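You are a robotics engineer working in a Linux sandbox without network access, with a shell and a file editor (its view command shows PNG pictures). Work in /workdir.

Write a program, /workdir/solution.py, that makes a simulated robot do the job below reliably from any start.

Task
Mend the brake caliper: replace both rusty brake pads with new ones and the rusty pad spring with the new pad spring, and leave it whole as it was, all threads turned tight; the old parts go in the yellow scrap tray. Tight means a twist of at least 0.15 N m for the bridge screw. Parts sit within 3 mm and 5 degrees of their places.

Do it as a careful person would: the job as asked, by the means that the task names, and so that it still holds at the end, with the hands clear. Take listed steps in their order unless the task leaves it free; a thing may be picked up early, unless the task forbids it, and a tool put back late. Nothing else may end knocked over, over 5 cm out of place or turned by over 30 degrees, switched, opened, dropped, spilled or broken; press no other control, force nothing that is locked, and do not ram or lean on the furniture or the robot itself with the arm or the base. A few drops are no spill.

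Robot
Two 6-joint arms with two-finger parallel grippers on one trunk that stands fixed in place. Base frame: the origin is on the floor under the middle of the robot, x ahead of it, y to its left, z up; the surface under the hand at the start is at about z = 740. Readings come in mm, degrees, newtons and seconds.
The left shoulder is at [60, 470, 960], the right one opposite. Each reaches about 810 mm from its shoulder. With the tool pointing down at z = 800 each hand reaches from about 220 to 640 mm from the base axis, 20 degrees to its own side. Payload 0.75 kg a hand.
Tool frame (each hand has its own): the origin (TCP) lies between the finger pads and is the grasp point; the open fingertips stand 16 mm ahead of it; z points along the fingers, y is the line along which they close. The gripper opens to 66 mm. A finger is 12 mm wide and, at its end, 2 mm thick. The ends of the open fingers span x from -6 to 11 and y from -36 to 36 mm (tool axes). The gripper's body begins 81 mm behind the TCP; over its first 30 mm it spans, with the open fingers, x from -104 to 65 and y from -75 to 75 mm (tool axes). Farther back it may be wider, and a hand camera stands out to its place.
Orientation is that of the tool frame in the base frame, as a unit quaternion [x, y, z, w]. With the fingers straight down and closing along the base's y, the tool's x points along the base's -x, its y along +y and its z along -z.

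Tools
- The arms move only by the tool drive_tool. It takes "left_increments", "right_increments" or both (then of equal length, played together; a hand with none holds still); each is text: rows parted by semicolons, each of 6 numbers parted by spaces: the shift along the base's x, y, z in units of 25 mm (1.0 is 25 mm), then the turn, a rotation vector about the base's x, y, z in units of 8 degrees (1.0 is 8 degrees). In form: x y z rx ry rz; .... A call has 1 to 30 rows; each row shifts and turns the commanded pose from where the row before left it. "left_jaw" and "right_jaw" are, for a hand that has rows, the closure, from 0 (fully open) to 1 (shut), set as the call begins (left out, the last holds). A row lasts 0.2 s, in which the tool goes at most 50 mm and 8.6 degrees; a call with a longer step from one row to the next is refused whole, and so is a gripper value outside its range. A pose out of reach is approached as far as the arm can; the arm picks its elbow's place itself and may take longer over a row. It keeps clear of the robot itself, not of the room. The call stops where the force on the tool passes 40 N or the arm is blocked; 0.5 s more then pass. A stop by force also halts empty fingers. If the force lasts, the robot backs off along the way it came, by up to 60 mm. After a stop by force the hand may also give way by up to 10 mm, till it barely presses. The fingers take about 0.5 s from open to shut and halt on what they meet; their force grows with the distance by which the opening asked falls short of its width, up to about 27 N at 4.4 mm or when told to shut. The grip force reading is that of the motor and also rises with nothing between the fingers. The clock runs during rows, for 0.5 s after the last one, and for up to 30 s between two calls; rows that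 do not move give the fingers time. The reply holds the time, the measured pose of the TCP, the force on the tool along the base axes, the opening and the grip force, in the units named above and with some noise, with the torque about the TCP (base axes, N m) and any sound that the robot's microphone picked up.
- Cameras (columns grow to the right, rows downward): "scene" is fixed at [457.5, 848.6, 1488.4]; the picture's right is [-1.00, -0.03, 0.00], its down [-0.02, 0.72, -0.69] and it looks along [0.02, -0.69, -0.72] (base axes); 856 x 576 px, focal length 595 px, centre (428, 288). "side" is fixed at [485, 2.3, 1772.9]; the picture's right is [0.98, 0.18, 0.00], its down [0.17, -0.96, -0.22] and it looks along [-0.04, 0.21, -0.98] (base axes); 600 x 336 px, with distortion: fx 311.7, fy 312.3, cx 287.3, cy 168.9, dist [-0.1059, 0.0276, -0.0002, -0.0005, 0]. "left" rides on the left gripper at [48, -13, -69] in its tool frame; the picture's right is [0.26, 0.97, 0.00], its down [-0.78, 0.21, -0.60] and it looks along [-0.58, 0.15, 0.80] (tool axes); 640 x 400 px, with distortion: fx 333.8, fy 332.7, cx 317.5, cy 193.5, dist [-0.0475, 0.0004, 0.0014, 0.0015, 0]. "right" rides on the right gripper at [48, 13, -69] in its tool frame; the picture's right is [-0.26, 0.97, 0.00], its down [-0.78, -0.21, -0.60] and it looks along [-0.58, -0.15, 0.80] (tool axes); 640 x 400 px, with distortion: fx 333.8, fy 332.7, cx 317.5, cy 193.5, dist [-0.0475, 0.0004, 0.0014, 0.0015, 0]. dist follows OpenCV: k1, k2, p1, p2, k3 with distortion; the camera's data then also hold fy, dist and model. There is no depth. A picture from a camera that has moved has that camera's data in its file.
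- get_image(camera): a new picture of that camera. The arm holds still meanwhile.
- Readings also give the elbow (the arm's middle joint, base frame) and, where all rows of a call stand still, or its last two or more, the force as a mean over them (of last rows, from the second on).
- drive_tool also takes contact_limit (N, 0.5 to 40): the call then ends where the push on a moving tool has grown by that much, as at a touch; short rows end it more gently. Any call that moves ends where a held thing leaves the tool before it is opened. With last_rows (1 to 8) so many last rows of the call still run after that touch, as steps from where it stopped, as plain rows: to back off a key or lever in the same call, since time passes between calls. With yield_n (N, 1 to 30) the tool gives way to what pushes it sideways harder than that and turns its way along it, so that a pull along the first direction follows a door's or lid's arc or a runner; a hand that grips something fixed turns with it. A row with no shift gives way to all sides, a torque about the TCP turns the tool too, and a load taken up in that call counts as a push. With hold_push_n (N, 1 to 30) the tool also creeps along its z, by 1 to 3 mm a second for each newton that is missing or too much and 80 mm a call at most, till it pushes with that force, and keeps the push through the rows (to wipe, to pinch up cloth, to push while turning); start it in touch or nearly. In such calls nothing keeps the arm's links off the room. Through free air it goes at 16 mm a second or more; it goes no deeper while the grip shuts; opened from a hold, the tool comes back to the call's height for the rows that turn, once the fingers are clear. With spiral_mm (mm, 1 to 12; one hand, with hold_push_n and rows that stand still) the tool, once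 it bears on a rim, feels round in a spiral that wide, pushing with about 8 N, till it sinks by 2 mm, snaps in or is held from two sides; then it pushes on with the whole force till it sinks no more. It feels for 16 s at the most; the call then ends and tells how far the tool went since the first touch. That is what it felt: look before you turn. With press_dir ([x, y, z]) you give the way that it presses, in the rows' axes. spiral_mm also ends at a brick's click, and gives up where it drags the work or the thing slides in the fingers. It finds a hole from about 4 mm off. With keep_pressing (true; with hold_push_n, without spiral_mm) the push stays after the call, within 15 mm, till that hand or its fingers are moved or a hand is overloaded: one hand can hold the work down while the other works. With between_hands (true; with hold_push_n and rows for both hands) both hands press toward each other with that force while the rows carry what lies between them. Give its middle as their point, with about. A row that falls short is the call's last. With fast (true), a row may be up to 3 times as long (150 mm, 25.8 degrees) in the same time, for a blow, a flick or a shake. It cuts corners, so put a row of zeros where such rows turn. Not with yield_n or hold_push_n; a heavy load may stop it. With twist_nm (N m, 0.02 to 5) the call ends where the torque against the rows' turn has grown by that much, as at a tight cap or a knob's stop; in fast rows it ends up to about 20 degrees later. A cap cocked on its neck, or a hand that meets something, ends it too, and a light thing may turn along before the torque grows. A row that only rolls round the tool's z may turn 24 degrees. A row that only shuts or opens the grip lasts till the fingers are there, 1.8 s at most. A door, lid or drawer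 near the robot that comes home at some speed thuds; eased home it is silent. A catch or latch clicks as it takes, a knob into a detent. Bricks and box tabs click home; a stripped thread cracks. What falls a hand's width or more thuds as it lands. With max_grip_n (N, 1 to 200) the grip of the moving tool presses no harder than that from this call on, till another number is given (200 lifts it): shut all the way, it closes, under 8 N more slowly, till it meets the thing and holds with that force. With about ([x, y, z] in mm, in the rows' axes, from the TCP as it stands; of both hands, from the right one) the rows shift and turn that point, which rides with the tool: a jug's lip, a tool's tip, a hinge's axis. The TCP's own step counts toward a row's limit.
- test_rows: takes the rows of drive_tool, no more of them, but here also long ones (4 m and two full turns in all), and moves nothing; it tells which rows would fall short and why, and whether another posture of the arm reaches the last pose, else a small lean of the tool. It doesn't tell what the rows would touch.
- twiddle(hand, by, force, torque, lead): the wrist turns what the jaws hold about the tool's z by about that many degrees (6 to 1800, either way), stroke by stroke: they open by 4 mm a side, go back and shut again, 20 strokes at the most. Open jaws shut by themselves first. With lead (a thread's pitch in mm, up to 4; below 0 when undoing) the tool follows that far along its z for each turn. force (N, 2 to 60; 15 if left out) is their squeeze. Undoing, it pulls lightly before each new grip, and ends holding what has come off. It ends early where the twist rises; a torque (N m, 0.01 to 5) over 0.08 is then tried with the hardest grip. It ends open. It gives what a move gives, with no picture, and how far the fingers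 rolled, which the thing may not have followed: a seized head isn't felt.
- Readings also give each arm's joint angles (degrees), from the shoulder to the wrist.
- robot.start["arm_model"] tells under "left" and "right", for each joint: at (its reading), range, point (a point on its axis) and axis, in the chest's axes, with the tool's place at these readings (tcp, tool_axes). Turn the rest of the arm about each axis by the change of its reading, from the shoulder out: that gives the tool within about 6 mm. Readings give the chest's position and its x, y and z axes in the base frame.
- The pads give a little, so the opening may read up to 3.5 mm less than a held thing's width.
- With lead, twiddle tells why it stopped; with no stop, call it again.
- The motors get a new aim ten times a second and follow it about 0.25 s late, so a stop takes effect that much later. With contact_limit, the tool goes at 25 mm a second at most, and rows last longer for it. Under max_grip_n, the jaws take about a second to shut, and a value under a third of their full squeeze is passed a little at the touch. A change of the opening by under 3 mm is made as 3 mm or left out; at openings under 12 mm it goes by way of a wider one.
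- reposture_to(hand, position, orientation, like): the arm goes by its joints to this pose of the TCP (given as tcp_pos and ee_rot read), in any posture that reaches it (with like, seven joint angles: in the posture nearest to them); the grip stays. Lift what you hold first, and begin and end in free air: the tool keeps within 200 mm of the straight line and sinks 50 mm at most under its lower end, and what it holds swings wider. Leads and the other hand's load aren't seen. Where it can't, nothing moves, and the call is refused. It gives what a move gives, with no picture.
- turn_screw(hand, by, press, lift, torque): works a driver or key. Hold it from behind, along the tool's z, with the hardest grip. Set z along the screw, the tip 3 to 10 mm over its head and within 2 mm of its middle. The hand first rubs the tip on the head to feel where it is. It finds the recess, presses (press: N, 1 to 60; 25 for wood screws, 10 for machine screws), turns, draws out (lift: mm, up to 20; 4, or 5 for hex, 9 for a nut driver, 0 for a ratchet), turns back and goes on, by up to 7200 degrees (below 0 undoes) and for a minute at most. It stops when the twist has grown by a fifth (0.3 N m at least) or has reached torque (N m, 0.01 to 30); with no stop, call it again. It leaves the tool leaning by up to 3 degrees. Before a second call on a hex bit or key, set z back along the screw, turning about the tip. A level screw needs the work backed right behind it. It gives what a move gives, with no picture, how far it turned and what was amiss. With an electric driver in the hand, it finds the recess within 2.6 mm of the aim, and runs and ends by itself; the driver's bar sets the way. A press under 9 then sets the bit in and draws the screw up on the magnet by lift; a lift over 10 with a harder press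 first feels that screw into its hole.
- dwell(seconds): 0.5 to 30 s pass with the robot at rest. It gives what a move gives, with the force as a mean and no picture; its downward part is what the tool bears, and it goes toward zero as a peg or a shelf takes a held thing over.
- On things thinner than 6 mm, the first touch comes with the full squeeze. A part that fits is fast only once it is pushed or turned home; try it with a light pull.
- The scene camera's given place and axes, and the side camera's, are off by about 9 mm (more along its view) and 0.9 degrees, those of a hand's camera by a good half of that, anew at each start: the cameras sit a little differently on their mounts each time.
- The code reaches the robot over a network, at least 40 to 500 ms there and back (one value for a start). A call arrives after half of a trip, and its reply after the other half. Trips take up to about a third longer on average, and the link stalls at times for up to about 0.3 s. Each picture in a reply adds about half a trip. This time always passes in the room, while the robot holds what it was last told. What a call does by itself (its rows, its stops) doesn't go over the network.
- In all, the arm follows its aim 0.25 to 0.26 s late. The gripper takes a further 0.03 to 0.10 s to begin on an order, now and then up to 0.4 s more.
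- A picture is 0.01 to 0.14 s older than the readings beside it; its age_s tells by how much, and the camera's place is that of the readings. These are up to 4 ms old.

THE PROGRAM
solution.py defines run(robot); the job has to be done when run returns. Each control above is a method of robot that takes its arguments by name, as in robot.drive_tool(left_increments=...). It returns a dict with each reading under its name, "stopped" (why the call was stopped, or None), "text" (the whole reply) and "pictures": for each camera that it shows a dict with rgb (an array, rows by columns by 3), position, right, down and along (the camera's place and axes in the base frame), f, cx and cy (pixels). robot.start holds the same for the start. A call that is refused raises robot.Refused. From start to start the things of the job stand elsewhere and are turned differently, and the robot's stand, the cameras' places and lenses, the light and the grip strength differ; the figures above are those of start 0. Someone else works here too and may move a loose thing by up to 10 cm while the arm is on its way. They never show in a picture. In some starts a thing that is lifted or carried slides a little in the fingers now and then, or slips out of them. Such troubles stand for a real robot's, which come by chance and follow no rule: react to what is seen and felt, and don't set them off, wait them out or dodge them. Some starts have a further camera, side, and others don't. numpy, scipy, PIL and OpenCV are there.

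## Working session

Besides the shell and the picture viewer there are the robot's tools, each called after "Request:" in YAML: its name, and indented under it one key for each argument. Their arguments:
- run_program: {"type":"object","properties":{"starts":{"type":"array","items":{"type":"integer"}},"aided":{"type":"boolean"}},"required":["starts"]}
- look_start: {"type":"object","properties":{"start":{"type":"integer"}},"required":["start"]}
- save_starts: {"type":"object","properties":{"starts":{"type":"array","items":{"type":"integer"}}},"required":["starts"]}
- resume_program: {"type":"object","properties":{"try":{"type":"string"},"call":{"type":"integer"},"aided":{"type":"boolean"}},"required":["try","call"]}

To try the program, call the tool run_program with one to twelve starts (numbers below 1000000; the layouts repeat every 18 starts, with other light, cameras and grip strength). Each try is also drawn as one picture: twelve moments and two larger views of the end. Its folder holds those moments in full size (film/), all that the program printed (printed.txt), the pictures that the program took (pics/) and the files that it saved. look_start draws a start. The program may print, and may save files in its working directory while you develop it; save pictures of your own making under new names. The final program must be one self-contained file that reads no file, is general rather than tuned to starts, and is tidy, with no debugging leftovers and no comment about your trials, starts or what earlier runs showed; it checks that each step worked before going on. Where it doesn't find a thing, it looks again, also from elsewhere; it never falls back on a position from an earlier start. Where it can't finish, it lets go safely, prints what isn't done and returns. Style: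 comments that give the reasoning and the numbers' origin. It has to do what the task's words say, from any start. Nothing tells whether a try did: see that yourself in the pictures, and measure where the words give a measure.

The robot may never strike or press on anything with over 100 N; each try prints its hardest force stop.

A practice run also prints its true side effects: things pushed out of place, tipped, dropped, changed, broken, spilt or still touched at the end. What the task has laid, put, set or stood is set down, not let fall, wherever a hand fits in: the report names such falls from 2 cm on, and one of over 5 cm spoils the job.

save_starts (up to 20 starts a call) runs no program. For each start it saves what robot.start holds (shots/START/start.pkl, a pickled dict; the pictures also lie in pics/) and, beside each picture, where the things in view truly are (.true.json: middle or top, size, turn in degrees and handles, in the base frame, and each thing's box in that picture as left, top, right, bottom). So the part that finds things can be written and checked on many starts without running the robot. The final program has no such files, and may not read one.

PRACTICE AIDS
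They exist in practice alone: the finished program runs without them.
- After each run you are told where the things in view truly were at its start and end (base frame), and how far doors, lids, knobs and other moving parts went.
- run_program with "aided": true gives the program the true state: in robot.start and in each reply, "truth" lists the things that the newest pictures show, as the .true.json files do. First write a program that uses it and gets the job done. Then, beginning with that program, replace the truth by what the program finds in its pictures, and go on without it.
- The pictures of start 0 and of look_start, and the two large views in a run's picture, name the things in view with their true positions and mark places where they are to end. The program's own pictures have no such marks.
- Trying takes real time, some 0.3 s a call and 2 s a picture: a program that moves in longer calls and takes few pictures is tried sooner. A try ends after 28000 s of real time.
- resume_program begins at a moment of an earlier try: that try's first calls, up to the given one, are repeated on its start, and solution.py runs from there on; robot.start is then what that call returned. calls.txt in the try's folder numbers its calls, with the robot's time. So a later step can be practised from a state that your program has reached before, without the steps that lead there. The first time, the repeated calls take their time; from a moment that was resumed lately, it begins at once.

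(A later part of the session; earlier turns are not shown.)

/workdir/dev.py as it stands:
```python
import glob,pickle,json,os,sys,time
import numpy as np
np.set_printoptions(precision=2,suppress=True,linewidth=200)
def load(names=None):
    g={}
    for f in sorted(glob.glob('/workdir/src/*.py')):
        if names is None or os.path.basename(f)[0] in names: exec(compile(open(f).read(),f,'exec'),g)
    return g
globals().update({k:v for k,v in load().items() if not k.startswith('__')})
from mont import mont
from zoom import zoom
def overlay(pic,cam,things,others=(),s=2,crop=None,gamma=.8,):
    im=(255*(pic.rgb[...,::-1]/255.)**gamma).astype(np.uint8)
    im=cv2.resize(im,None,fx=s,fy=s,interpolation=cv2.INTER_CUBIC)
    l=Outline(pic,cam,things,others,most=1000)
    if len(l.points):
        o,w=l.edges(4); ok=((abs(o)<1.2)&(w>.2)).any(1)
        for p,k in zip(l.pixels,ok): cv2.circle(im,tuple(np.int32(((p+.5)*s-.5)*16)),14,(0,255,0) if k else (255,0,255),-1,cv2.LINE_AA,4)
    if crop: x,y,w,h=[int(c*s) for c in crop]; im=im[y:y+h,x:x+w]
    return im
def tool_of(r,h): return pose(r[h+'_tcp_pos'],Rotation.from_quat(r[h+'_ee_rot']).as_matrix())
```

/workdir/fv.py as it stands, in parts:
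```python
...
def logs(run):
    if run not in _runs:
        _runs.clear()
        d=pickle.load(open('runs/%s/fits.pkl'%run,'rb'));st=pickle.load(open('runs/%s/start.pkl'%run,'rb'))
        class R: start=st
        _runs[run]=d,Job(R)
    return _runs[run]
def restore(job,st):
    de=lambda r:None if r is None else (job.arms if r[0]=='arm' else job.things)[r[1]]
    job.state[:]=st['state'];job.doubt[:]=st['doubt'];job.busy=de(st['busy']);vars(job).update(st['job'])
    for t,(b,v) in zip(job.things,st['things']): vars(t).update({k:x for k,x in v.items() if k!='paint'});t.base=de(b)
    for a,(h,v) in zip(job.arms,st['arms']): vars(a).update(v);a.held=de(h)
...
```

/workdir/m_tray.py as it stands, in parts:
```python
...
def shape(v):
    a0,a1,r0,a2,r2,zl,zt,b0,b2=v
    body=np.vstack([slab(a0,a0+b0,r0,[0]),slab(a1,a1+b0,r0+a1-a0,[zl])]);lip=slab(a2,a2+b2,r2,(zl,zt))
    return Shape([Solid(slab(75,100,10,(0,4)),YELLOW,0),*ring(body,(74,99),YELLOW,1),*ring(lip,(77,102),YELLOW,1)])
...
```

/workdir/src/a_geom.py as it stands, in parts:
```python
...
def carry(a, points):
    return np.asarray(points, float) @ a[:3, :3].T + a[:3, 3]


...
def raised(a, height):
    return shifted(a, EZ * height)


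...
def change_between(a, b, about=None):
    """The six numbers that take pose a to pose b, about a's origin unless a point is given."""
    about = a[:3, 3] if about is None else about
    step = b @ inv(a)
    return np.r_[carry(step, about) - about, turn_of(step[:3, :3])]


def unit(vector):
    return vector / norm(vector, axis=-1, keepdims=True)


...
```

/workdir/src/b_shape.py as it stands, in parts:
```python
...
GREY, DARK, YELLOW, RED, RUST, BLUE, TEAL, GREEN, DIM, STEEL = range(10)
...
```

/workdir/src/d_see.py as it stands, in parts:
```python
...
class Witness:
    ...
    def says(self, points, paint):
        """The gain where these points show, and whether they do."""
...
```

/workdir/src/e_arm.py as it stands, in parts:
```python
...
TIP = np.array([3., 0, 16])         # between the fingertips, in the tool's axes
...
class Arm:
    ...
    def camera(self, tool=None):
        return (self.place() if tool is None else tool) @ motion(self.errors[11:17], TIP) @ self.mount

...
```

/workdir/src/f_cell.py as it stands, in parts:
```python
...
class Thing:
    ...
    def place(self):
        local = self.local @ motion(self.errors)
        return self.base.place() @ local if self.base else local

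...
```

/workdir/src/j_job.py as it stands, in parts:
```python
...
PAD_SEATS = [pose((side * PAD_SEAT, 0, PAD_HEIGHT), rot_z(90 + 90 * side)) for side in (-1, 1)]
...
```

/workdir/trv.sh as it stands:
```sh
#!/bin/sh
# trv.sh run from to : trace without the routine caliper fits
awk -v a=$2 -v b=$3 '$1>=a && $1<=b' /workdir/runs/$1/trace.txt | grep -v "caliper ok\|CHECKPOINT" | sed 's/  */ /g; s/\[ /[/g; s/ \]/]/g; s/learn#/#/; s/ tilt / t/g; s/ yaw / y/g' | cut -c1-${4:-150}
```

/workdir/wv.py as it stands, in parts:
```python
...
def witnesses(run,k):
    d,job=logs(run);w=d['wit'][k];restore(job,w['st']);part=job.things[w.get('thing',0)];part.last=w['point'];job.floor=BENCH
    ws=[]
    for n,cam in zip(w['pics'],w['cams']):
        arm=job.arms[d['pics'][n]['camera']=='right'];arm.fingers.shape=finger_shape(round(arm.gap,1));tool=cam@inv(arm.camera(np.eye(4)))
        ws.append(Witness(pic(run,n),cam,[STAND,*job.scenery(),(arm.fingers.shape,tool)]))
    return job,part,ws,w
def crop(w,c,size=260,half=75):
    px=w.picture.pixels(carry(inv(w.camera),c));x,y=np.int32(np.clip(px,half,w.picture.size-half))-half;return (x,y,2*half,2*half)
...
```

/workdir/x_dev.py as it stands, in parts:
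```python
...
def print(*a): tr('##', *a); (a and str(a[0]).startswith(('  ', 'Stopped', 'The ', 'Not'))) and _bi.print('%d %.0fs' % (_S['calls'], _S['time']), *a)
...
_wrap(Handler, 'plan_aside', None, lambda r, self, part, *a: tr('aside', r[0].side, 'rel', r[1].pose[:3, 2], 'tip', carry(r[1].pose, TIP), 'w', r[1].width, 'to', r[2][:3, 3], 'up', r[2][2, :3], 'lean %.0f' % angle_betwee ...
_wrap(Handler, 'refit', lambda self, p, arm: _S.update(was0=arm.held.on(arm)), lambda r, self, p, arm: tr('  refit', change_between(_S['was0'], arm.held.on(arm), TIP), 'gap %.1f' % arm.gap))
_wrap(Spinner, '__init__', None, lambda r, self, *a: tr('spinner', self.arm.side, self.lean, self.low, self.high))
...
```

Request:
run_program:
  starts: [0,2,11,19,34,35,21,31]
  aided: true

```text
start 0: the program ran to its end; ended at 2101 s after 1060 calls; force stops 0; side effects: none; picture: runs/039_start0/film.png
truly, at the start (base frame, mm): new brake pad middle [498.0, -110.0, 776.0], turned -90.0 degrees; new brake pad middle [552.0, -110.0, 776.0], turned -90.0 degrees; new pad spring middle [417.0, -27.0, 746.0], turned 41.0 degrees; pad bridge middle [475.0, 150.0, 844.0], turned -90.0 degrees; bridge screw middle [475.0, 206.0, 843.0], turned -90.0 degrees; bridge screw middle [475.0, 94.0, 843.0], turned -90.0 degrees; rusty brake pad middle [456.0, 150.0, 816.0], turned -90.0 degrees; rusty brake pad middle [493.0, 150.0, 816.0], turned 90.0 degrees; rusty pad spring middle [475.0, 150.0, 836.0], turned -90.0 degrees; scrap top [485.0, 430.0, 744.0], turned -88.0 degrees; green t-handle hex key middle [320.0, -164.0, 800.0], turned -180.0 degrees; yellow scrap tray middle [485.0, 430.0, 760.0], turned -88.0 degrees
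truly, at the end (base frame, mm): new brake pad middle [494.0, 150.0, 816.0], turned 90.0 degrees; new brake pad middle [457.0, 150.0, 816.0], turned -90.0 degrees; new pad spring middle [475.0, 151.0, 836.0], turned 90.0 degrees; pad bridge middle [475.0, 150.0, 844.0], turned -90.0 degrees; bridge screw middle [475.0, 206.0, 843.0], turned 102.0 degrees; bridge screw middle [475.0, 94.0, 843.0], turned 77.0 degrees; rusty brake pad middle [536.0, 396.0, 776.0], turned -88.0 degrees; rusty brake pad middle [470.0, 466.0, 776.0], turned 172.0 degrees; rusty pad spring middle [454.0, 392.0, 750.0], turned -108.0 degrees; scrap top [485.0, 430.0, 744.0], turned -88.0 degrees; green t-handle hex key middle [320.0, -164.0, 800.0], turned -180.0 degrees; yellow scrap tray middle [485.0, 430.0, 760.0], turned -88.0 degrees
864 1723s   the first screw took up to 0.27 N m
1058 2090s   the second screw took up to 0.27 N m
1058 2090s The caliper is mended.
calls 1060 pics 143 sim 2100s real 1074s cpu 94s

start 2: the program ran to its end; ended at 1166 s after 527 calls; force stops 0; side effects: none; picture: runs/039_start2/film.png
truly, at the start (base frame, mm): new brake pad middle [498.0, -210.0, 776.0], turned -90.0 degrees; new brake pad middle [552.0, -210.0, 776.0], turned -90.0 degrees; new pad spring middle [699.0, -262.0, 746.0], turned -103.0 degrees; pad bridge middle [475.0, 50.0, 844.0], turned -90.0 degrees; bridge screw middle [475.0, 106.0, 843.0], turned -90.0 degrees; bridge screw middle [475.0, -6.0, 843.0], turned -90.0 degrees; rusty brake pad middle [456.0, 50.0, 816.0], turned -90.0 degrees; rusty brake pad middle [494.0, 50.0, 816.0], turned 90.0 degrees; rusty pad spring middle [475.0, 50.0, 836.0], turned -90.0 degrees; scrap top [485.0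, 330.0, 744.0], turned -88.0 degrees; yellow scrap tray middle [485.0, 330.0, 760.0], turned -88.0 degrees; green t-handle hex key middle [320.0, -264.0, 800.0], turned -180.0 degrees
truly, at the end (base frame, mm): new brake pad middle [498.0, -210.0, 776.0], turned -90.0 degrees; new brake pad middle [552.0, -210.0, 776.0], turned -90.0 degrees; new pad spring middle [699.0, -262.0, 746.0], turned -103.0 degrees; pad bridge middle [346.0, 271.0, 748.0], turned -70.0 degrees; bridge screw middle [325.0, 324.0, 756.0], turned 29.0 degrees; bridge screw middle [364.0, 219.0, 756.0], turned 112.0 degrees; rusty brake pad middle [456.0, 50.0, 816.0], turned -90.0 degrees; rusty brake pad middle [494.0, 50.0, 816.0], turned 90.0 degrees; rusty pad spring middle [519.0, 313.0, 750.0], turned -108.0 degrees; scrap top [485.0, 330.0, 744.0], turned -88.0 degrees; green t-handle hex key middle [320.0, -264.0, 800.0], turned -180.0 degrees; yellow scrap tray middle [485.0, 330.0, 760.0], turned -88.0 degrees
459 1006s   the rusty pad slipped out of the fingers; trying again
506 1142s   no hand gets at the rusty pad; trying again
508 1144s   no hand gets at the rusty pad; trying again
510 1146s   no hand gets at the rusty pad; trying again
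512 1148s   no hand gets at the rusty pad; trying again
514 1149s   no hand gets at the rusty pad; trying again
516 1151s   no hand gets at the rusty pad; trying again
518 1153s   no hand gets at the rusty pad; trying again
520 1155s   no hand gets at the rusty pad; trying again
522 1156s   no hand gets at the rusty pad; trying again
524 1158s   no hand gets at the rusty pad; trying again
526 1160s Stopped, since no hand gets at the rusty pad. Not done: scrap the first rusty pad; scrap the second rusty pad; fit the first new pad; fit the second new pad; fit the new spring; put the bridge back; drop the first screw into its hole; drop the second screw into its hole; tighten the first screw; tighten the second screw.
calls 527 pics 83 sim 1166s real 620s cpu 65s

start 11: the program ran to its end; ended at 2399 s after 1275 calls; force stops 0; side effects: none; picture: runs/039_start11/film.png
truly, at the start (base frame, mm): new brake pad middle [498.0, -310.0, 776.0], turned -90.0 degrees; new brake pad middle [552.0, -310.0, 776.0], turned -90.0 degrees; new pad spring middle [348.0, -5.0, 746.0], turned 63.0 degrees; pad bridge middle [475.0, -50.0, 844.0], turned -90.0 degrees; bridge screw middle [475.0, 6.0, 843.0], turned -90.0 degrees; bridge screw middle [475.0, -106.0, 843.0], turned -90.0 degrees; rusty brake pad middle [456.0, -50.0, 816.0], turned -90.0 degrees; rusty brake pad middle [494.0, -50.0, 816.0], turned 90.0 degrees; rusty pad spring middle [475.0, -50.0, 836.0], turned -90.0 degrees; scrap top [485.0, 230.0, 744.0], turned -88.0 degrees; green t-handle hex key middle [320.0, -364.0, 800.0], turned -180.0 degrees; yellow scrap tray middle [485.0, 230.0, 760.0], turned -88.0 degrees
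truly, at the end (base frame, mm): new brake pad middle [493.0, -49.0, 816.0], turned 90.0 degrees; new brake pad middle [457.0, -50.0, 816.0], turned -90.0 degrees; new pad spring middle [476.0, -50.0, 836.0], turned 90.0 degrees; pad bridge middle [475.0, -50.0, 844.0], turned -90.0 degrees; bridge screw middle [475.0, 6.0, 843.0], turned 25.0 degrees; bridge screw middle [475.0, -106.0, 843.0], turned 100.0 degrees; rusty brake pad middle [536.0, 267.0, 776.0], turned -88.0 degrees; rusty brake pad middle [455.0, 174.0, 776.0], turned 132.0 degrees; rusty pad spring middle [453.0, 263.0, 750.0], turned -108.0 degrees; scrap top [485.0, 230.0, 744.0], turned -88.0 degrees; green t-handle hex key middle [320.0, -364.0, 800.0], turned -180.0 degrees; yellow scrap tray middle [485.0, 230.0, 760.0], turned -88.0 degrees
454 956s   the rusty spring is not where it was; trying again
1090 2025s   the first screw took up to 0.21 N m
1273 2389s   the second screw took up to 0.20 N m
1273 2389s The caliper is mended.
calls 1275 pics 157 sim 2399s real 1248s cpu 114s

start 19: the program ran to its end; ended at 1392 s after 599 calls; force stops 0; side effects: none; picture: runs/039_start19/film.png
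truly, at the start (base frame, mm): new brake pad middle [498.0, -410.0, 776.0], turned -90.0 degrees; new brake pad middle [552.0, -410.0, 776.0], turned -90.0 degrees; new pad spring middle [593.0, -133.0, 746.0], turned -68.0 degrees; pad bridge middle [475.0, -150.0, 844.0], turned -90.0 degrees; bridge screw middle [475.0, -94.0, 843.0], turned -90.0 degrees; bridge screw middle [475.0, -206.0, 843.0], turned -90.0 degrees; rusty brake pad middle [457.0, -150.0, 816.0], turned -90.0 degrees; rusty brake pad middle [494.0, -150.0, 816.0], turned 90.0 degrees; rusty pad spring middle [475.0, -150.0, 836.0], turned -90.0 degrees; scrap top [485.0, 130.0, 744.0], turned -88.0 degrees; yellow scrap tray middle [485.0, 130.0, 760.0], turned -88.0 degrees; green t-handle hex key middle [320.0, -464.0, 800.0], turned -180.0 degrees
truly, at the end (base frame, mm): new brake pad middle [457.0, -149.0, 816.0], turned -90.0 degrees; new brake pad middle [493.0, -149.0, 816.0], turned 90.0 degrees; new pad spring middle [589.0, -128.0, 746.0], turned -42.0 degrees; pad bridge middle [320.0, -145.0, 748.0], turned -111.0 degrees; bridge screw middle [340.0, -91.0, 756.0], turned 14.0 degrees; bridge screw middle [300.0, -199.0, 757.0], turned 90.0 degrees; rusty brake pad middle [472.0, 76.0, 776.0], turned -128.0 degrees; rusty brake pad middle [516.0, 165.0, 776.0], turned 112.0 degrees; rusty pad spring middle [454.0, 164.0, 750.0], turned -88.0 degrees; scrap top [485.0, 130.0, 744.0], turned -88.0 degrees; green t-handle hex key middle [320.0, -464.0, 800.0], turned -180.0 degrees
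579 1295s   the new spring slipped out of the fingers; trying again
597 1349s   no hand gets at the new spring; trying again
597 1349s   no hand gets at the new spring; trying again
597 1349s   no hand gets at the new spring; trying again
597 1349s   no hand gets at the new spring; trying again
597 1349s   no hand gets at the new spring; trying again
597 1349s   no hand gets at the new spring; trying again
597 1349s   no hand gets at the new spring; trying again
597 1349s   no hand gets at the new spring; trying again
597 1349s   no hand gets at the new spring; trying again
597 1349s   no hand gets at the new spring; trying again
597 1349s Stopped, since no hand gets at the new spring. Not done: fit the new spring; put the bridge back; drop the first screw into its hole; drop the second screw into its hole; tighten the first screw; tighten the second screw.
calls 599 pics 109 sim 1392s real 824s cpu 168s

start 34: the program ran to its end; ended at 2586 s after 1436 calls; force stops 1, the hardest at 40 N; side effects: none; picture: runs/039_start34/film.png
truly, at the start (base frame, mm): new brake pad middle [498.0, -310.0, 776.0], turned -90.0 degrees; new brake pad middle [552.0, -310.0, 776.0], turned -90.0 degrees; new pad spring middle [605.0, -332.0, 746.0], turned -88.0 degrees; pad bridge middle [475.0, -50.0, 844.0], turned -90.0 degrees; bridge screw middle [475.0, 6.0, 843.0], turned -90.0 degrees; bridge screw middle [475.0, -106.0, 843.0], turned -90.0 degrees; rusty brake pad middle [456.0, -50.0, 816.0], turned -90.0 degrees; rusty brake pad middle [494.0, -50.0, 816.0], turned 90.0 degrees; rusty pad spring middle [475.0, -50.0, 836.0], turned -90.0 degrees; scrap top [485.0, 230.0, 744.0], turned -88.0 degrees; green t-handle hex key middle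 [320.0, -364.0, 800.0], turned -180.0 degrees; yellow scrap tray middle [485.0, 230.0, 760.0], turned -88.0 degrees
truly, at the end (base frame, mm): new brake pad middle [493.0, -50.0, 816.0], turned 90.0 degrees; new brake pad middle [457.0, -50.0, 816.0], turned -90.0 degrees; new pad spring middle [476.0, -50.0, 836.0], turned -89.0 degrees; pad bridge middle [475.0, -50.0, 844.0], turned 90.0 degrees; bridge screw middle [475.0, -106.0, 843.0], turned -155.0 degrees; bridge screw middle [475.0, 6.0, 843.0], turned -160.0 degrees; rusty brake pad middle [436.0, 228.0, 776.0], turned 92.0 degrees; rusty brake pad middle [501.0, 196.0, 776.0], turned 152.0 degrees; rusty pad spring middle [516.0, 269.0, 750.0], turned 72.0 degrees; scrap top [485.0, 230.0, 744.0], turned -88.0 degrees; green t-handle hex key middle [320.0, -364.0, 800.0], turned -180.0 degrees; yellow scrap tray middle [485.0, 230.0, 760.0], turned -88.0 degrees
541 1062s   the rusty pad does not come free; trying again
1151 2088s   the first screw took up to 0.21 N m
1434 2576s   the second screw took up to 0.24 N m
1434 2576s The caliper is mended.
calls 1436 pics 147 sim 2586s real 1273s cpu 103s

start 35: the program ran to its end; ended at 2593 s after 1269 calls; force stops 0; side effects: none; picture: runs/039_start35/film.png
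truly, at the start (base frame, mm): new brake pad middle [498.0, -210.0, 776.0], turned -90.0 degrees; new brake pad middle [552.0, -210.0, 776.0], turned -90.0 degrees; new pad spring middle [707.0, -196.0, 746.0], turned 125.0 degrees; pad bridge middle [475.0, 50.0, 844.0], turned -90.0 degrees; bridge screw middle [475.0, 106.0, 843.0], turned -90.0 degrees; bridge screw middle [475.0, -6.0, 843.0], turned -90.0 degrees; rusty brake pad middle [456.0, 50.0, 816.0], turned -90.0 degrees; rusty brake pad middle [494.0, 50.0, 816.0], turned 90.0 degrees; rusty pad spring middle [475.0, 50.0, 836.0], turned -90.0 degrees; scrap top [485.0, 330.0, 744.0], turned -88.0 degrees; green t-handle hex key middle [320.0, -264.0, 800.0], turned -180.0 degrees; yellow scrap tray middle [485.0, 330.0, 760.0], turned -88.0 degrees; caliper leaflet middle [727.0, 132.0, 873.0], turned -86.0 degrees
truly, at the end (base frame, mm): new brake pad middle [494.0, 49.0, 816.0], turned 90.0 degrees; new brake pad middle [457.0, 49.0, 816.0], turned -90.0 degrees; new pad spring middle [476.0, 49.0, 836.0], turned -90.0 degrees; pad bridge middle [475.0, 50.0, 844.0], turned 90.0 degrees; bridge screw middle [475.0, -6.0, 843.0], turned -127.0 degrees; bridge screw middle [475.0, 106.0, 843.0], turned 132.0 degrees; rusty brake pad middle [441.0, 292.0, 776.0], turned -88.0 degrees; rusty brake pad middle [452.0, 382.0, 776.0], turned 53.0 degrees; rusty pad spring middle [518.0, 366.0, 750.0], turned -88.0 degrees; scrap top [485.0, 330.0, 744.0], turned -88.0 degrees; green t-handle hex key middle [320.0, -264.0, 800.0], turned -180.0 degrees; yellow scrap tray middle [485.0, 330.0, 760.0], turned -88.0 degrees
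1001 2107s   the first screw took up to 0.28 N m
1267 2581s   the second screw took up to 0.26 N m
1267 2581s The caliper is mended.
calls 1269 pics 152 sim 2593s real 1285s cpu 108s

start 21: the program ran to its end; ended at 2859 s after 1373 calls; force stops 0; side effects: none; picture: runs/039_start21/film.png
truly, at the start (base frame, mm): new brake pad middle [498.0, -210.0, 776.0], turned -90.0 degrees; new brake pad middle [552.0, -210.0, 776.0], turned -90.0 degrees; new pad spring middle [322.0, 9.0, 746.0], turned 88.0 degrees; pad bridge middle [475.0, 50.0, 844.0], turned -90.0 degrees; bridge screw middle [475.0, 106.0, 843.0], turned -90.0 degrees; bridge screw middle [475.0, -6.0, 843.0], turned -90.0 degrees; rusty brake pad middle [456.0, 50.0, 816.0], turned -90.0 degrees; rusty brake pad middle [494.0, 50.0, 816.0], turned 90.0 degrees; rusty pad spring middle [475.0, 50.0, 836.0], turned -90.0 degrees; scrap top [485.0, 330.0, 744.0], turned -88.0 degrees; green t-handle hex key middle [320.0, -264.0, 800.0], turned -180.0 degrees; yellow scrap tray middle [485.0, 330.0, 760.0], turned -88.0 degrees; caliper leaflet middle [719.0, 161.0, 873.0], turned -95.0 degrees
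truly, at the end (base frame, mm): new brake pad middle [494.0, 50.0, 816.0], turned 90.0 degrees; new brake pad middle [457.0, 51.0, 816.0], turned -90.0 degrees; new pad spring middle [476.0, 51.0, 836.0], turned -91.0 degrees; pad bridge middle [475.0, 50.0, 844.0], turned 90.0 degrees; bridge screw middle [475.0, -6.0, 843.0], turned 154.0 degrees; bridge screw middle [475.0, 106.0, 843.0], turned 125.0 degrees; rusty brake pad middle [535.0, 316.0, 776.0], turned 92.0 degrees; rusty brake pad middle [468.0, 400.0, 776.0], turned -8.0 degrees; rusty pad spring middle [456.0, 327.0, 750.0], turned -108.0 degrees; scrap top [486.0, 330.0, 744.0], turned -88.0 degrees; green t-handle hex key middle [320.0, -264.0, 800.0], turned -180.0 degrees; yellow scrap tray middle [486.0, 330.0, 760.0], turned -88.0 degrees
1127 2373s   the first screw took up to 0.32 N m
1371 2846s   the second screw took up to 0.30 N m
1371 2846s The caliper is mended.
calls 1373 pics 151 sim 2858s real 1368s cpu 114s

start 31: the program ran to its end; ended at 2532 s after 1310 calls; force stops 1, the hardest at 40 N; side effects: none; picture: runs/039_start31/film.png
truly, at the start (base frame, mm): new brake pad middle [498.0, -310.0, 776.0], turned -90.0 degrees; new brake pad middle [552.0, -310.0, 776.0], turned -90.0 degrees; new pad spring middle [368.0, -48.0, 746.0], turned -74.0 degrees; pad bridge middle [475.0, -50.0, 844.0], turned -90.0 degrees; bridge screw middle [475.0, 6.0, 843.0], turned -90.0 degrees; bridge screw middle [475.0, -106.0, 843.0], turned -90.0 degrees; rusty brake pad middle [456.0, -50.0, 816.0], turned -90.0 degrees; rusty brake pad middle [494.0, -50.0, 816.0], turned 90.0 degrees; rusty pad spring middle [475.0, -50.0, 836.0], turned -90.0 degrees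; scrap top [485.0, 230.0, 744.0], turned -88.0 degrees; green t-handle hex key middle [320.0, -364.0, 800.0], turned -180.0 degrees; yellow scrap tray middle [485.0, 230.0, 760.0], turned -88.0 degrees; caliper leaflet middle [713.0, 114.0, 873.0], turned -86.0 degrees
truly, at the end (base frame, mm): new brake pad middle [494.0, -49.0, 816.0], turned 90.0 degrees; new brake pad middle [457.0, -49.0, 816.0], turned -90.0 degrees; new pad spring middle [475.0, -52.0, 836.0], turned -90.0 degrees; pad bridge middle [475.0, -50.0, 844.0], turned -90.0 degrees; bridge screw middle [475.0, 6.0, 843.0], turned -34.0 degrees; bridge screw middle [475.0, -106.0, 843.0], turned 91.0 degrees; rusty brake pad middle [436.0, 227.0, 776.0], turned 92.0 degrees; rusty brake pad middle [502.0, 193.0, 776.0], turned 152.0 degrees; rusty pad spring middle [516.0, 270.0, 750.0], turned 72.0 degrees; scrap top [485.0, 230.0, 744.0], turned -88.0 degrees; green t-handle hex key middle [320.0, -364.0, 800.0], turned -180.0 degrees; yellow scrap tray middle [485.0, 230.0, 760.0], turned -88.0 degrees
483 1021s   the rusty pad does not come free; trying again
1104 2122s   the first screw took up to 0.23 N m
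1308 2522s   the second screw took up to 0.23 N m
1308 2522s The caliper is mended.
calls 1310 pics 148 sim 2532s real 1311s cpu 113s
```

```bash
cd /workdir; ./trv.sh 039_start2 435 510 170; echo; ./trv.sh 039_start19 555 600 170
```

```text
 436 969 ## scrap the first rusty pad
 438 973 #73 p58 l scrap tray ok 148/0.98 d 0.8/0.1 at [8.6 280.6 21.] y2 t0 ERR [-1.4 0.6 1.] y-0 t0
 438 973 pick rusty pad left w 4.5 x0.0 lean 25 [-35. 58. 48. -26. 61. -115.] at [18.5 0. 76.] y-180 t0 ERR [-0.5 0. 0.] y0 t0
 443 985 #75 p59 l rusty pad NO 16/0.42 d 0.0/0.0 at [18.5 0. 76.] y-180 t0 ERR [-0.5 0. 0.] y0 t0
 446 988 #77 p60 l rusty pad ok 36/0.61 d 0.1/0.0 at [18.5 0. 76.] y180 t0 ERR [-0.5 0. 0.] y-0 t0
 453 996 settle False 6 [0.5 1.1 -1.2 0.4 0.4 0.3]
 454 996 #79 p61 l rusty pad ok 38/0.71 d 0.1/0.0 at [18.5 0. 76.] y180 t0 ERR [-0.5 0. 0.] y-0 t0
 456 1000 settle True 1 [-0.3 -0.6 0.7 0.4 -0. -0.2]
 457 1002 shut 4.8 force 21
 458 1005 REPLY drive_tool stopped in row 9 (left hand): the held thing left the tool; the commanded pose is now the measured one | stopped in row 9 (left hand): the held
 459 1006 ## the rusty pad slipped out of the fingers; trying again
 459 1006 whereabouts rusty pad [494.7 51.2 845.6]
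 472 1038 wit#0 [496. 61.2 809.2] up [-0. 0.9 0.5]
 475 1052 #80 p65 l rusty pad NO 19/0.61 d 0.0/0.0 at [19.3 9.3 69.5] y177 t63 ERR [0.3 9.3 -6.5] y-3 t0
 478 1057 #81 p66 l rusty pad NO 23/0.47 d 0.0/0.0 at [19.3 9.3 69.5] y177 t63 ERR [0.3 9.3 -6.5] y-3 t0
 480 1063 whereabouts rusty pad [774. -24. 750.]
 480 1063 wit#1
 480 1063 whereabouts rusty pad [750. -108. 750.]
 497 1107 wit#2 [732. -60.6 771.1] up [-0.7 0.7 -0.] [692.9 -100.4 767.5] up [0.4 0.1 0.9] [696.6 -107.6 769.7] up [0.4 -0.5 -0.8]
 499 1122 #82 p71 r rusty pad ok 31/0.63 d 2.5/2.6 at [257.4 -112.5 32.2] y-174 t92 ERR [238.4 -112.5 -43.8] y6 t0
 501 1124 #83 p72 r rusty pad NO 28/0.54 d 0.0/0.0 at [257.4 -112.5 32.2] y-174 t92 ERR [238.4 -112.5 -43.8] y6 t0
 501 1124 located True None [-0.7 0.7 -0.] at [257.4 -112.5 32.2] y-174 t92 ERR [238.4 -112.5 -43.8] y6 t0
 506 1142 #84 p73 l scrap tray ok 179/0.97 d 0.6/0.1 at [8.6 280.5 21.1] y2 t0 ERR [-1.4 0.5 1.1] y-0 t0
 506 1142 ## no hand gets at the rusty pad; trying again
 508 1144 #85 p74 l scrap tray ok 171/0.98 d 0.2/0.0 at [8.6 280.4 21.1] y2 t0 ERR [-1.4 0.4 1.1] y-0 t0
 508 1144 ## no hand gets at the rusty pad; trying again
 510 1146 #86 p75 l scrap tray ok 166/0.99 d 0.2/0.0 at [8.6 280.4 21.1] y2 t0 ERR [-1.4 0.4 1.1] y-0 t0
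 510 1146 ## no hand gets at the rusty pad; trying again

 555 1248 lower 0.5 [0.6 0.8 -0.5 0.1 -0.2 -0.]
 555 1248 release at [-19.2 -0.9 76.5] y0 t0 ERR [-37.2 -1.9 0.5] y0 t0 lead [0.2 0.9 0.7 -0.2 -0.8 0.3]
 561 1256 #141 p100 r new pad ok 87/0.97 d 0.7/1.7 at [-17.8 -0.1 76.2] y-0 t2 ERR [0.2 -1.1 0.2] y-0 t0
 563 1258 #142 p101 r new pad ok 71/0.77 d 0.6/0.2 at [-17.7 0. 75.8] y-0 t2 ERR [0.3 -1. -0.2] y-0 t0
 563 1258 ## fit the new spring
 563 1258 aside right rel [0.3 0.5 -0.8] tip [10. 0. 9.6] w 20 to [320. -275. 740.] up [0. 0. 1.] lean 34
 563 1258 pick new spring right w 20 x7.2 lean 34 [23. 72. 43. 37. 50. 131.] at [118.4 16.1 6.3] y22 t0 ERR [0.4 -0.9 0.3] y0 t0
 567 1279 #143 p102 r new spring ok 136/0.99 d 1.5/0.1 at [117.8 16.8 6.5] y22 t0 ERR [-0.2 -0.2 0.5] y-0 t0
 570 1283 #144 p103 r new spring ok 139/0.96 d 0.5/0.1 at [117.6 16.7 6.6] y22 t0 ERR [-0.4 -0.3 0.6] y-0 t0
 573 1287 settle True 2 [0.7 -0.7 -0.1 -0.2 0.2 -0.2]
 574 1287 #145 p104 r new spring ok 93/0.80 d 0.2/0.0 at [117.6 16.7 6.7] y22 t0 ERR [-0.4 -0.3 0.7] y-0 t0
 576 1291 settle True 1 [-0.5 -0.1 -0.1 -0.1 0.3 -0.2]
 577 1293 shut 18.9 force 26
 578 1294 REPLY drive_tool stopped in row 3 (right hand): the held thing left the tool; the commanded pose is now the measured one | stopped in row 3 (right hand): the he
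 579 1295 ## the new spring slipped out of the fingers; trying again
 579 1295 whereabouts new spring [592.9 -135.5 745.5]
 593 1333 wit#0 [592.3 -128.7 740.5] up [0. 0. 1.] [483.6 -156.2 814.1] up [0.1 0. 1.]
 595 1347 #146 p108 r new spring ok 137/0.99 d 0.6/0.3 at [114.3 22.9 6.5] y48 t0 ERR [0.3 0.9 0.5] y0 t0
 597 1349 #147 p109 r new spring ok 135/0.99 d 0.1/0.1 at [114.3 23. 6.5] y48 t0 ERR [0.3 1. 0.5] y0 t0
 597 1349 located True None [0. -0. 1.] at [114.3 23. 6.5] y48 t0 ERR [0.3 1. 0.5] y0 t0
 597 1349 ## no hand gets at the new spring; trying again
 597 1349 ## no hand gets at the new spring; trying again
 597 1349 ## no hand gets at the new spring; trying again
 597 1349 ## no hand gets at the new spring; trying again
 597 1349 ## no hand gets at the new spring; trying again
 597 1349 ## no hand gets at the new spring; trying again
 597 1349 ## no hand gets at the new spring; trying again
 597 1349 ## no hand gets at the new spring; trying again
 597 1349 ## no hand gets at the new spring; trying again
 597 1349 ## no hand gets at the new spring; trying again
 597 1349 ## Stopped, since no hand gets at the new spring. Not done: fit the new spring; put the bridge back; drop the first screw into its hole; drop the second screw i
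```

```bash
cd /workdir && ./trv.sh 039_start34 520 575 170; echo; ./trv.sh 039_start31 462 510 170
```

```text
 520 1028 #82 p63 l scrap tray ok 137/1.00 d 2.9/0.2 at [10.6 281. 21.1] y2 t0 ERR [0.6 1. 1.1] y-0 t0
 520 1028 pick rusty pad left w 4.5 x0.0 lean 35 [-45. 61. 46. -31. 50. -119.] at [-18.5 0. 76.] y0 t0 ERR [-0.5 0. 0.] y0 t0
 525 1041 #84 p64 l rusty pad ok 22/1.00 d 0.0/0.0 at [-18.5 0. 76.] y0 t0 ERR [-0.5 0. -0.] y0 t0
 527 1043 #86 p65 l rusty pad NO 36/0.58 d 0.0/0.0 at [-18.5 -0. 76.] y0 t0 ERR [-0.5 -0. -0.] y0 t0
 529 1046 settle True 0 [0.2 0.6 1.7 0.1 -0.2 -0.]
 530 1046 #88 p66 l rusty pad NO 39/0.52 d 0.0/0.0 at [-18.5 -0. 76.] y0 t0 ERR [-0.5 -0. -0.] y0 t0
 533 1049 settle False 2 [0.1 0.5 1. 0.5 0. 0.]
 534 1051 shut 4.5 force 25
 535 1054 REPLY drive_tool stopped in row 13 (left hand): the force on the tool passed its limit at 40 N (the readings are from after the stop); the commanded pose is now
 537 1056 lower -0.2 [-0.4 1. 0.2 0.3 -0.1 -0.3]
 537 1056 release at [-18.2 -1.1 75.8] y0 t1 ERR [-0.2 -1.1 -0.2] y0 t0 lead [0.1 0.8 0.5 0.1 0. 0.3]
 541 1062 ## the rusty pad does not come free; trying again
 544 1071 #89 p67 l scrap tray ok 136/0.99 d 0.8/0.0 at [10.2 280.8 21.] y2 t0 ERR [0.2 0.8 1.] y-0 t0
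 544 1071 pick rusty pad left w 4.5 x0.0 lean 35 [-45. 61. 47. -31. 49. -119.] at [-18.5 -0. 76.] y0 t0 ERR [-0.5 1. -0.] y0 t0
 549 1083 #91 p68 l rusty pad ok 22/1.00 d 0.2/0.2 at [-18.5 -0.2 76.1] y0 t0 ERR [-0.5 0.8 0.1] y0 t0
 552 1086 #93 p69 l rusty pad ok 42/0.63 d 0.6/1.0 at [-18.3 -0.3 76.6] y0 t1 ERR [-0.3 0.7 0.6] y0 t0
 555 1089 settle True 2 [-0.4 0.6 0.2 0.8 0.3 0.1]
 556 1089 #95 p70 l rusty pad NO 36/0.49 d 0.0/0.0 at [-18.3 -0.4 76.5] y0 t1 ERR [-0.3 0.6 0.5] y0 t0
 558 1092 settle True 1 [0.1 1.2 -0.2 0.1 0.3 -0.1]
 559 1094 shut 4.5 force 25
 562 1100 settle True 2 [-0.3 -0.3 -0.8 -0.6 -0.3 -0.1]
 563 1100 #96 p71 l rusty pad ok 38/0.86 d 1.3/0.2 at [-18.1 0.1 141.9] y0 t0 ERR [-0.1 0.1 -0.1] y0 t0
 567 1117 #97 p72 l scrap tray ok 69/0.96 d 1.4/0.2 at [9.7 280.3 21.5] y2 t0 ERR [-0.3 0.3 1.5] y-0 t0
 567 1117 #98 p72 l rusty pad ok 50/0.96 d 0.1/0.1 at [-35.6 277.4 89.9] y-178 t1 ERR [-0.6 -0.6 -1.1] y-0 t1
 567 1117 set_down scrap tray [-47.6 0.1 36.] -180
 570 1119 #99 p73 l scrap tray ok 69/0.97 d 0.2/0.0 at [9.7 280.3 21.5] y2 t0 ERR [-0.3 0.3 1.5] y-0 t0
 570 1119 #100 p73 l rusty pad ok 49/0.98 d 0.1/0.0 at [-38.1 275.4 62.6] y-178 t0 ERR [-0.1 -0.6 -0.4] y-0 t1
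 571 1121 settle True 0 [-0.7 2.2 -0.1 0.1 0.2 0.1]
 573 1124 release at [-36.5 277.8 35.4] y-178 t0 ERR [1.5 1.8 -27.6] y-0 t1 lead [0.3 1.5 -0. -0.4 -0.7 -0.2]

 466 998 #81 p64 l rusty pad ok 23/0.96 d 0.1/0.0 at [-18.5 0. 76.] y-0 t0 ERR [0.5 0. -0.] y-0 t0
 468 1000 #83 p65 l rusty pad ok 30/0.83 d 0.0/0.0 at [-18.5 0. 76.] y0 t0 ERR [0.5 0. 0.] y0 t0
 471 1004 settle True 1 [-0.4 0.5 1.1 -0.3 0.1 -0.4]
 472 1004 #85 p66 l rusty pad ok 40/0.61 d 0.0/0.0 at [-18.5 0. 76.] y0 t0 ERR [0.5 0. 0.] y0 t0
 475 1008 settle False 2 [0.4 1.2 1. 0.4 0.4 0.1]
 476 1010 shut 4.5 force 27
 477 1013 REPLY drive_tool stopped in row 14 (left hand): the force on the tool passed its limit at 40 N (the readings are from after the stop); the commanded pose is now
 479 1016 lower 1.1 [-1. -0.2 -1.1 0.2 -0.2 -0.1]
 479 1016 release at [-17.9 0.2 77.1] y0 t0 ERR [1.1 0.2 1.1] y0 t0 lead [-0. 0.8 0.7 0. -0.6 0.2]
 483 1021 ## the rusty pad does not come free; trying again
 486 1030 #86 p67 l scrap tray ok 158/0.99 d 1.0/0.1 at [9.5 280.8 21.3] y2 t0 ERR [-0.5 0.8 1.3] y-0 t0
 486 1030 pick rusty pad left w 4.5 x0.0 lean 35 [-46. 61. 47. -30. 48. -120.] at [-18.5 0. 76.] y0 t0 ERR [0.5 1. 0.] y0 t0
 491 1042 #88 p68 l rusty pad ok 28/0.99 d 0.1/0.3 at [-18.5 0.1 75.9] y-0 t0 ERR [0.5 1.1 -0.1] y-0 t0
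 493 1045 #90 p69 l rusty pad ok 42/0.83 d 0.6/1.1 at [-18.1 -0.1 75.5] y-0 t1 ERR [0.9 0.9 -0.5] y-0 t0
 495 1048 settle True 0 [1. 0.1 1.7 -0.1 0.1 -0.]
 496 1048 #92 p70 l rusty pad ok 53/0.74 d 0.2/0.6 at [-17.9 -0.1 75.5] y-0 t2 ERR [1.1 0.9 -0.5] y-0 t0
 497 1050 settle True 0 [-1.1 -0.4 0.5 0.1 0.2 -0.1]
 498 1052 shut 4.5 force 26
 500 1057 settle True 1 [1.3 0.8 0.5 -0.5 -0.5 0.3]
 501 1057 #93 p71 l rusty pad ok 83/0.91 d 1.5/1.8 at [-18.6 -1.5 140.4] y-0 t1 ERR [-0.6 -0.5 1.4] y-0 t1
 505 1075 #94 p72 l scrap tray ok 97/0.98 d 1.6/0.3 at [9.3 280.4 21.8] y2 t0 ERR [-0.7 0.4 1.8] y-0 t0
 505 1075 #95 p72 l rusty pad ok 91/0.96 d 0.1/0.3 at [-36. 277.6 91.2] y-178 t1 ERR [-0. 0.6 0.2] y0 t1
 505 1075 set_down scrap tray [-47.8 0.1 35.9] -180
 508 1078 #96 p73 l scrap tray ok 88/0.97 d 0.3/0.0 at [9.5 280.4 21.7] y2 t0 ERR [-0.5 0.4 1.7] y-0 t0
 508 1078 #97 p73 l rusty pad ok 95/0.97 d 0.0/0.1 at [-37.9 279.4 63.1] y-178 t1 ERR [0.1 0.4 1.1] y-0 t0
 509 1080 settle True 0 [0.3 0.6 0.9 -0.3 0.2 -0.3]
```

```bash
cd /workdir && cat > t_drv.py <<'E'
from fv import *
np.set_printoptions(precision=1,suppress=True,linewidth=200)
run=sys.argv[1];a,b=map(int,sys.argv[2:4]);d,job=logs(run)
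for v in d['drv']:
    if a<=v['call']<=b:
        f=[f for f in d['fits'] if f['call']<=v['call']][-1];restore(job,f['st']);arm=job.arms[v['side']=='right']
        C=job.caliper.place();P=arm.place(v['q']);P0=arm.place(v['q0'])
        print(v['call'],len(v['aims']),'tip',carry(P,TIP)-C[:3,3],'turn',change_between(P0,P)[3:],'F',np.array(v['F']),'M',np.round(v['M'],2),'gap %.1f'%v['gap'],v['stop'] and v['stop'][:20])
E
python3 t_drv.py 039_start34 531 537; python3 t_drv.py 039_start34 558 562; python3 t_drv.py 039_start31 474 479;  python3 t_drv.py 039_start31 497 500; grep -h "REPLY" runs/039_start34/trace.txt | cut -c1-400; grep -A14 "^535 \|^ *535[ :]" runs/039_start34/calls.txt | head -3 | cut -c1-900
```

```text
531 5 tip [-23.4  -2.   99.4] turn [-0.4 -0.   0.2] F [-11.2  13.7   3.1] M [-0.   0.2 -0.1] gap 14.4 None
532 1 tip [-23.6  -2.   99.6] turn [-0.2 -0.2 -0.2] F [ 18.  -17.9  -3.5] M [ 0.2  0.2 -0.1] gap 14.2 None
533 1 tip [-23.9  -0.5  99.6] turn [ 0.1  0.1 -0.1] F [ 17.7 -17.2  -4.6] M [ 0.2  0.1 -0.1] gap 14.3 None
534 0 tip [-24.1   0.5  99.7] turn [-0.  -0.6 -0.2] F [ 15.3 -15.7   0.2] M [ 0.2  0.2 -0.1] gap 4.5 None
536 17 tip [-24.6   1.3 108.7] turn [1.3 0.6 0.1] F [ 4.7 -5.8 -0.6] M [ 0.3 -0.1 -0. ] gap 4.5 stopped in row 13 (l
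537 4 tip [-23.7  -0.5  99.5] turn [-1.6 -0.5  0.2] F [ 8.8 -9.9  8.7] M [ 0.3  0.2 -0.1] gap 4.7 None
558 1 tip [-23.7  -1.2 101.4] turn [ 0.2 -0.  -0.2] F [ 16.5 -17.6  -4.1] M [ 0.2  0.1 -0.2] gap 14.6 None
559 0 tip [-23.7  -0.9 101.4] turn [-0.2 -0.1  0.2] F [ 7.7 -8.2 -0.2] M [-0.2 -0.1  0.2] gap 4.5 None
560 17 tip [-23.1  -0.2 156.6] turn [ 0.6  0.4 -0.1] F [  1.3  -2.  -10.2] M [-0.2 -0.2  0.1] gap 4.5 None
562 1 tip [-23.4  -0.6 166.2] turn [-0.  -0.1  0.1] F [  1.1  -1.6 -10.2] M [-0.2 -0.1  0.1] gap 4.5 None
474 1 tip [-22.8  -3.1 103.5] turn [-0.3 -0.4  0. ] F [ 5.1 -7.  -2.7] M [-0.  -0.2  0.1] gap 14.6 None
475 1 tip [-23.4  -1.3  99.9] turn [-0.   0.1 -0.4] F [ 16.3 -16.   -1.7] M [ 0.2  0.2 -0.2] gap 14.6 None
476 0 tip [-23.4  -1.3  99.8] turn [-0.2  0.   0.1] F [ 14.3 -15.7   0.4] M [ 0.3  0.2 -0.2] gap 4.5 None
478 17 tip [-24.3   1.1 111. ] turn [ 2.   0.8 -0.1] F [-4.3  3.1 -0.7] M [ 0.3 -0.  -0. ] gap 4.5 stopped in row 14 (l
479 5 tip [-22.4  -1.  100.9] turn [-2.1 -0.6  0.2] F [ 7.2 -4.9 10.2] M [ 0.3  0.4 -0.3] gap 4.5 None
497 5 tip [-21.9  -0.2  99.7] turn [ 0.3 -0.6  0.3] F [-14.1  16.7   3.1] M [-0.2 -0.1  0.1] gap 14.7 None
498 0 tip [-22.6  -0.7  99.4] turn [0.  0.3 0.3] F [-9.7 13.7  3. ] M [-0.3 -0.   0.1] gap 4.5 None
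499 17 tip [-24.8  -0.5 150.5] turn [ 0.8  0.3 -0.2] F [  1.8  -1.7 -11.3] M [-0.1 -0.3  0.1] gap 4.5 None
500 2 tip [-23.9  -1.6 162.9] turn [-0.2  0.2 -0.1] F [  1.4  -2.1 -10.3] M [-0.2 -0.1  0.1] gap 4.5 None
 401   805 REPLY drive_tool stopped in row 5 (right hand): the held thing left the tool; the commanded pose is now the measured one | stopped in row 5 (right hand): the held thing left the tool; the commanded pose is now the measured one
 535  1054 REPLY drive_tool stopped in row 13 (left hand): the force on the tool passed its limit at 40 N (the readings are from after the stop); the commanded pose is now the measured one | stops so far: 1, the hardest at 40 N stopped in row 13 (left hand): the force on the tool passed its limit at 40 N (the readings are from after the stop); the commanded pose is now the measured one
1325  2420 REPLY drive_tool stopped in row 3 (right hand): the held thing left the tool; the commanded pose is now the measured one | stops so far: 1, the hardest at 40 N stopped in row 3 (right hand): the held thing left the tool; the commanded pose is now the measured one
1397  2526 REPLY drive_tool stopped in row 4 (right hand): the held thing left the tool; the commanded pose is now the measured one | stops so far: 1, the hardest at 40 N stopped in row 4 (right hand): the held thing left the tool; the commanded pose is now the measured one
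535 1054.0 s drive_tool
536 1054.8 s reposture_to
537 1056.3 s drive_tool
```

```bash
cd /workdir && cat wv.py; grep -h "slipped" runs/03[29]_*/trace.txt | cut -c1-80; python3 wv.py 039_start2:0
```

```text
# wv.py run:wit ... : replays a search for a fallen part -> v/wv.png
from fv import *
def witnesses(run,k):
    d,job=logs(run);w=d['wit'][k];restore(job,w['st']);part=job.things[w.get('thing',0)];part.last=w['point'];job.floor=BENCH
    ws=[]
    for n,cam in zip(w['pics'],w['cams']):
        arm=job.arms[d['pics'][n]['camera']=='right'];arm.fingers.shape=finger_shape(round(arm.gap,1));tool=cam@inv(arm.camera(np.eye(4)))
        ws.append(Witness(pic(run,n),cam,[STAND,*job.scenery(),(arm.fingers.shape,tool)]))
    return job,part,ws,w
def crop(w,c,size=260,half=75):
    px=w.picture.pixels(carry(inv(w.camera),c));x,y=np.int32(np.clip(px,half,w.picture.size-half))-half;return (x,y,2*half,2*half)
if __name__=='__main__':
    rows=[]
    for a in sys.argv[1:]:
        run,k=a.split(':');job,part,ws,w=witnesses(run,int(k));job.witnesses=lambda p:ws;t0=time.time()
        found=job.whereabouts(part,part.last);name={'new pad':'new brake pad','new spring':'new pad spring','rusty pad':'rusty brake pad','rusty spring':'rusty pad spring','bridge':'pad bridge'}[part.name]
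        ts=[t for t in w['truth'] or [] if t['name']==name];t=min(ts,key=lambda t:norm(np.array(t['centre'][:2])-w['point'][:2])) if ts else None
        print(a,'%.0fs'%(time.time()-t0),'true',t and (t['centre'],t.get('tilt')),'clusters',clusters(ws,part.paint,part.last,lambda p:job.gaps(p,job.scenery()))[:3].round().tolist(),'found',[(carry(p,part.shape.middle).round().tolist(),p[2,:3].round(2).tolist()) for p in found])
        c=carry(found[0],part.shape.middle) if found else [*clusters(ws,part.paint,part.last,lambda p:job.gaps(p,job.scenery())),w['point']][0];row=[]
        for x in ws:
            cr=crop(x,c);s=220/150
            row.append(cv2.resize(overlay(x.picture,x.camera,[(part.shape,found[0] if found else pose((0,0,0)))],x.others,s,cr),(220,220)))
        if '-g' in os.environ.get('O',''):
          for x in ws:
            a,b,c_,d=crop(x,c);g=x.gain[:,b:b+d,a:a+c_];row.append(cv2.resize(np.uint8(np.dstack([g[part.paint],g[DIM],g[part.paint]*0]).clip(0,1)*255),(220,220)))
        rows.append(np.hstack(row))
    W=max(r.shape[1] for r in rows);rows=[np.pad(r,((0,0),(0,W-r.shape[1]),(0,0))) for r in rows]
    if W<700 and len(rows)>1: rows+=[rows[0]*0]*(len(rows)%2);rows=[np.hstack(rows[i:i+2]) for i in range(0,len(rows),2)]
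    cv2.imwrite('v/wv.png',np.vstack(rows))
 553  1167 ##   the new spring slipped out of the fingers; trying again
 532  1139 ##   the rusty spring slipped out of the fingers; trying again
 609  1232 ##   the new pad slipped out of the fingers; trying again
 695  1408 ##   the new spring slipped out of the fingers; trying again
 754  1547 ##   the new spring slipped out of the fingers; trying again
 746  1542 ##   the new spring slipped out of the fingers; trying again
 579  1295 ##   the new spring slipped out of the fingers; trying again
 459  1006 ##   the rusty pad slipped out of the fingers; trying again
039_start2:0 3s true ([494.0, 50.0, 816.0], 0) clusters [[501.0, 51.0, 832.0]] found [([496.0, 54.0, 825.0], [-0.08, -0.29, 0.95])]
```

View /workdir/v/wv.png

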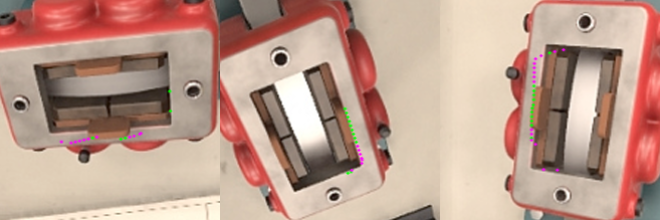

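```bash
cd /workdir && cat > t_niche.py <<'E'
from wv import *
job,part,ws,w=witnesses('039_start2',0)
skin,normals,paints=part.shape.skin(1500)
def score(P):
    out=[]
    for x in ws:
        facing=(unit(x.camera[:3,3]-P[:3,3])@P[:3,:3]@normals.T).clip(0)
        g,sh=x.says(carry(P,skin),paints);plate=skin[:,0]<-2.2
        out+=[(g*facing*plate).mean(),(sh*facing*plate).mean(),(g*facing*~plate).mean(),(sh*facing*~plate).mean()]
    return np.array(out).reshape(3,4).sum(0).round(3)
for z in (0,5,10,20): print(z,score(job.caliper.place()@raised(PAD_SEATS[1],z)),score(job.caliper.place()@raised(PAD_SEATS[0],z)))
print(score(w['found'][0]))
ims=[]
for x in ws:
    a,b,c,d=crop(x,np.array([475,50,830.]),half=55);p=x.picture
    ims.append(np.vstack([cv2.resize(np.uint8(p.rgb[b:b+d,a:a+c,::-1]),(330,330),interpolation=cv2.INTER_CUBIC),cv2.resize(np.uint8(255*np.dstack([p.paint[DARK],p.paint[DIM],p.paint[RUST]])[b:b+d,a:a+c]),(330,330))]))
cv2.imwrite('v/a.png',np.hstack(ims))
E
python3 t_niche.py
```

```text
0 [-0.    0.09 -0.    0.13] [ 0.09  0.13 -0.07  0.26]
5 [-0.01  0.11 -0.01  0.15] [ 0.07  0.13 -0.04  0.29]
10 [-0.01  0.15 -0.02  0.15] [ 0.04  0.13 -0.02  0.32]
20 [-0.02  0.21 -0.03  0.18] [-0.03  0.14 -0.01  0.4 ]
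[ 0.06  0.12 -0.03  0.26]
```

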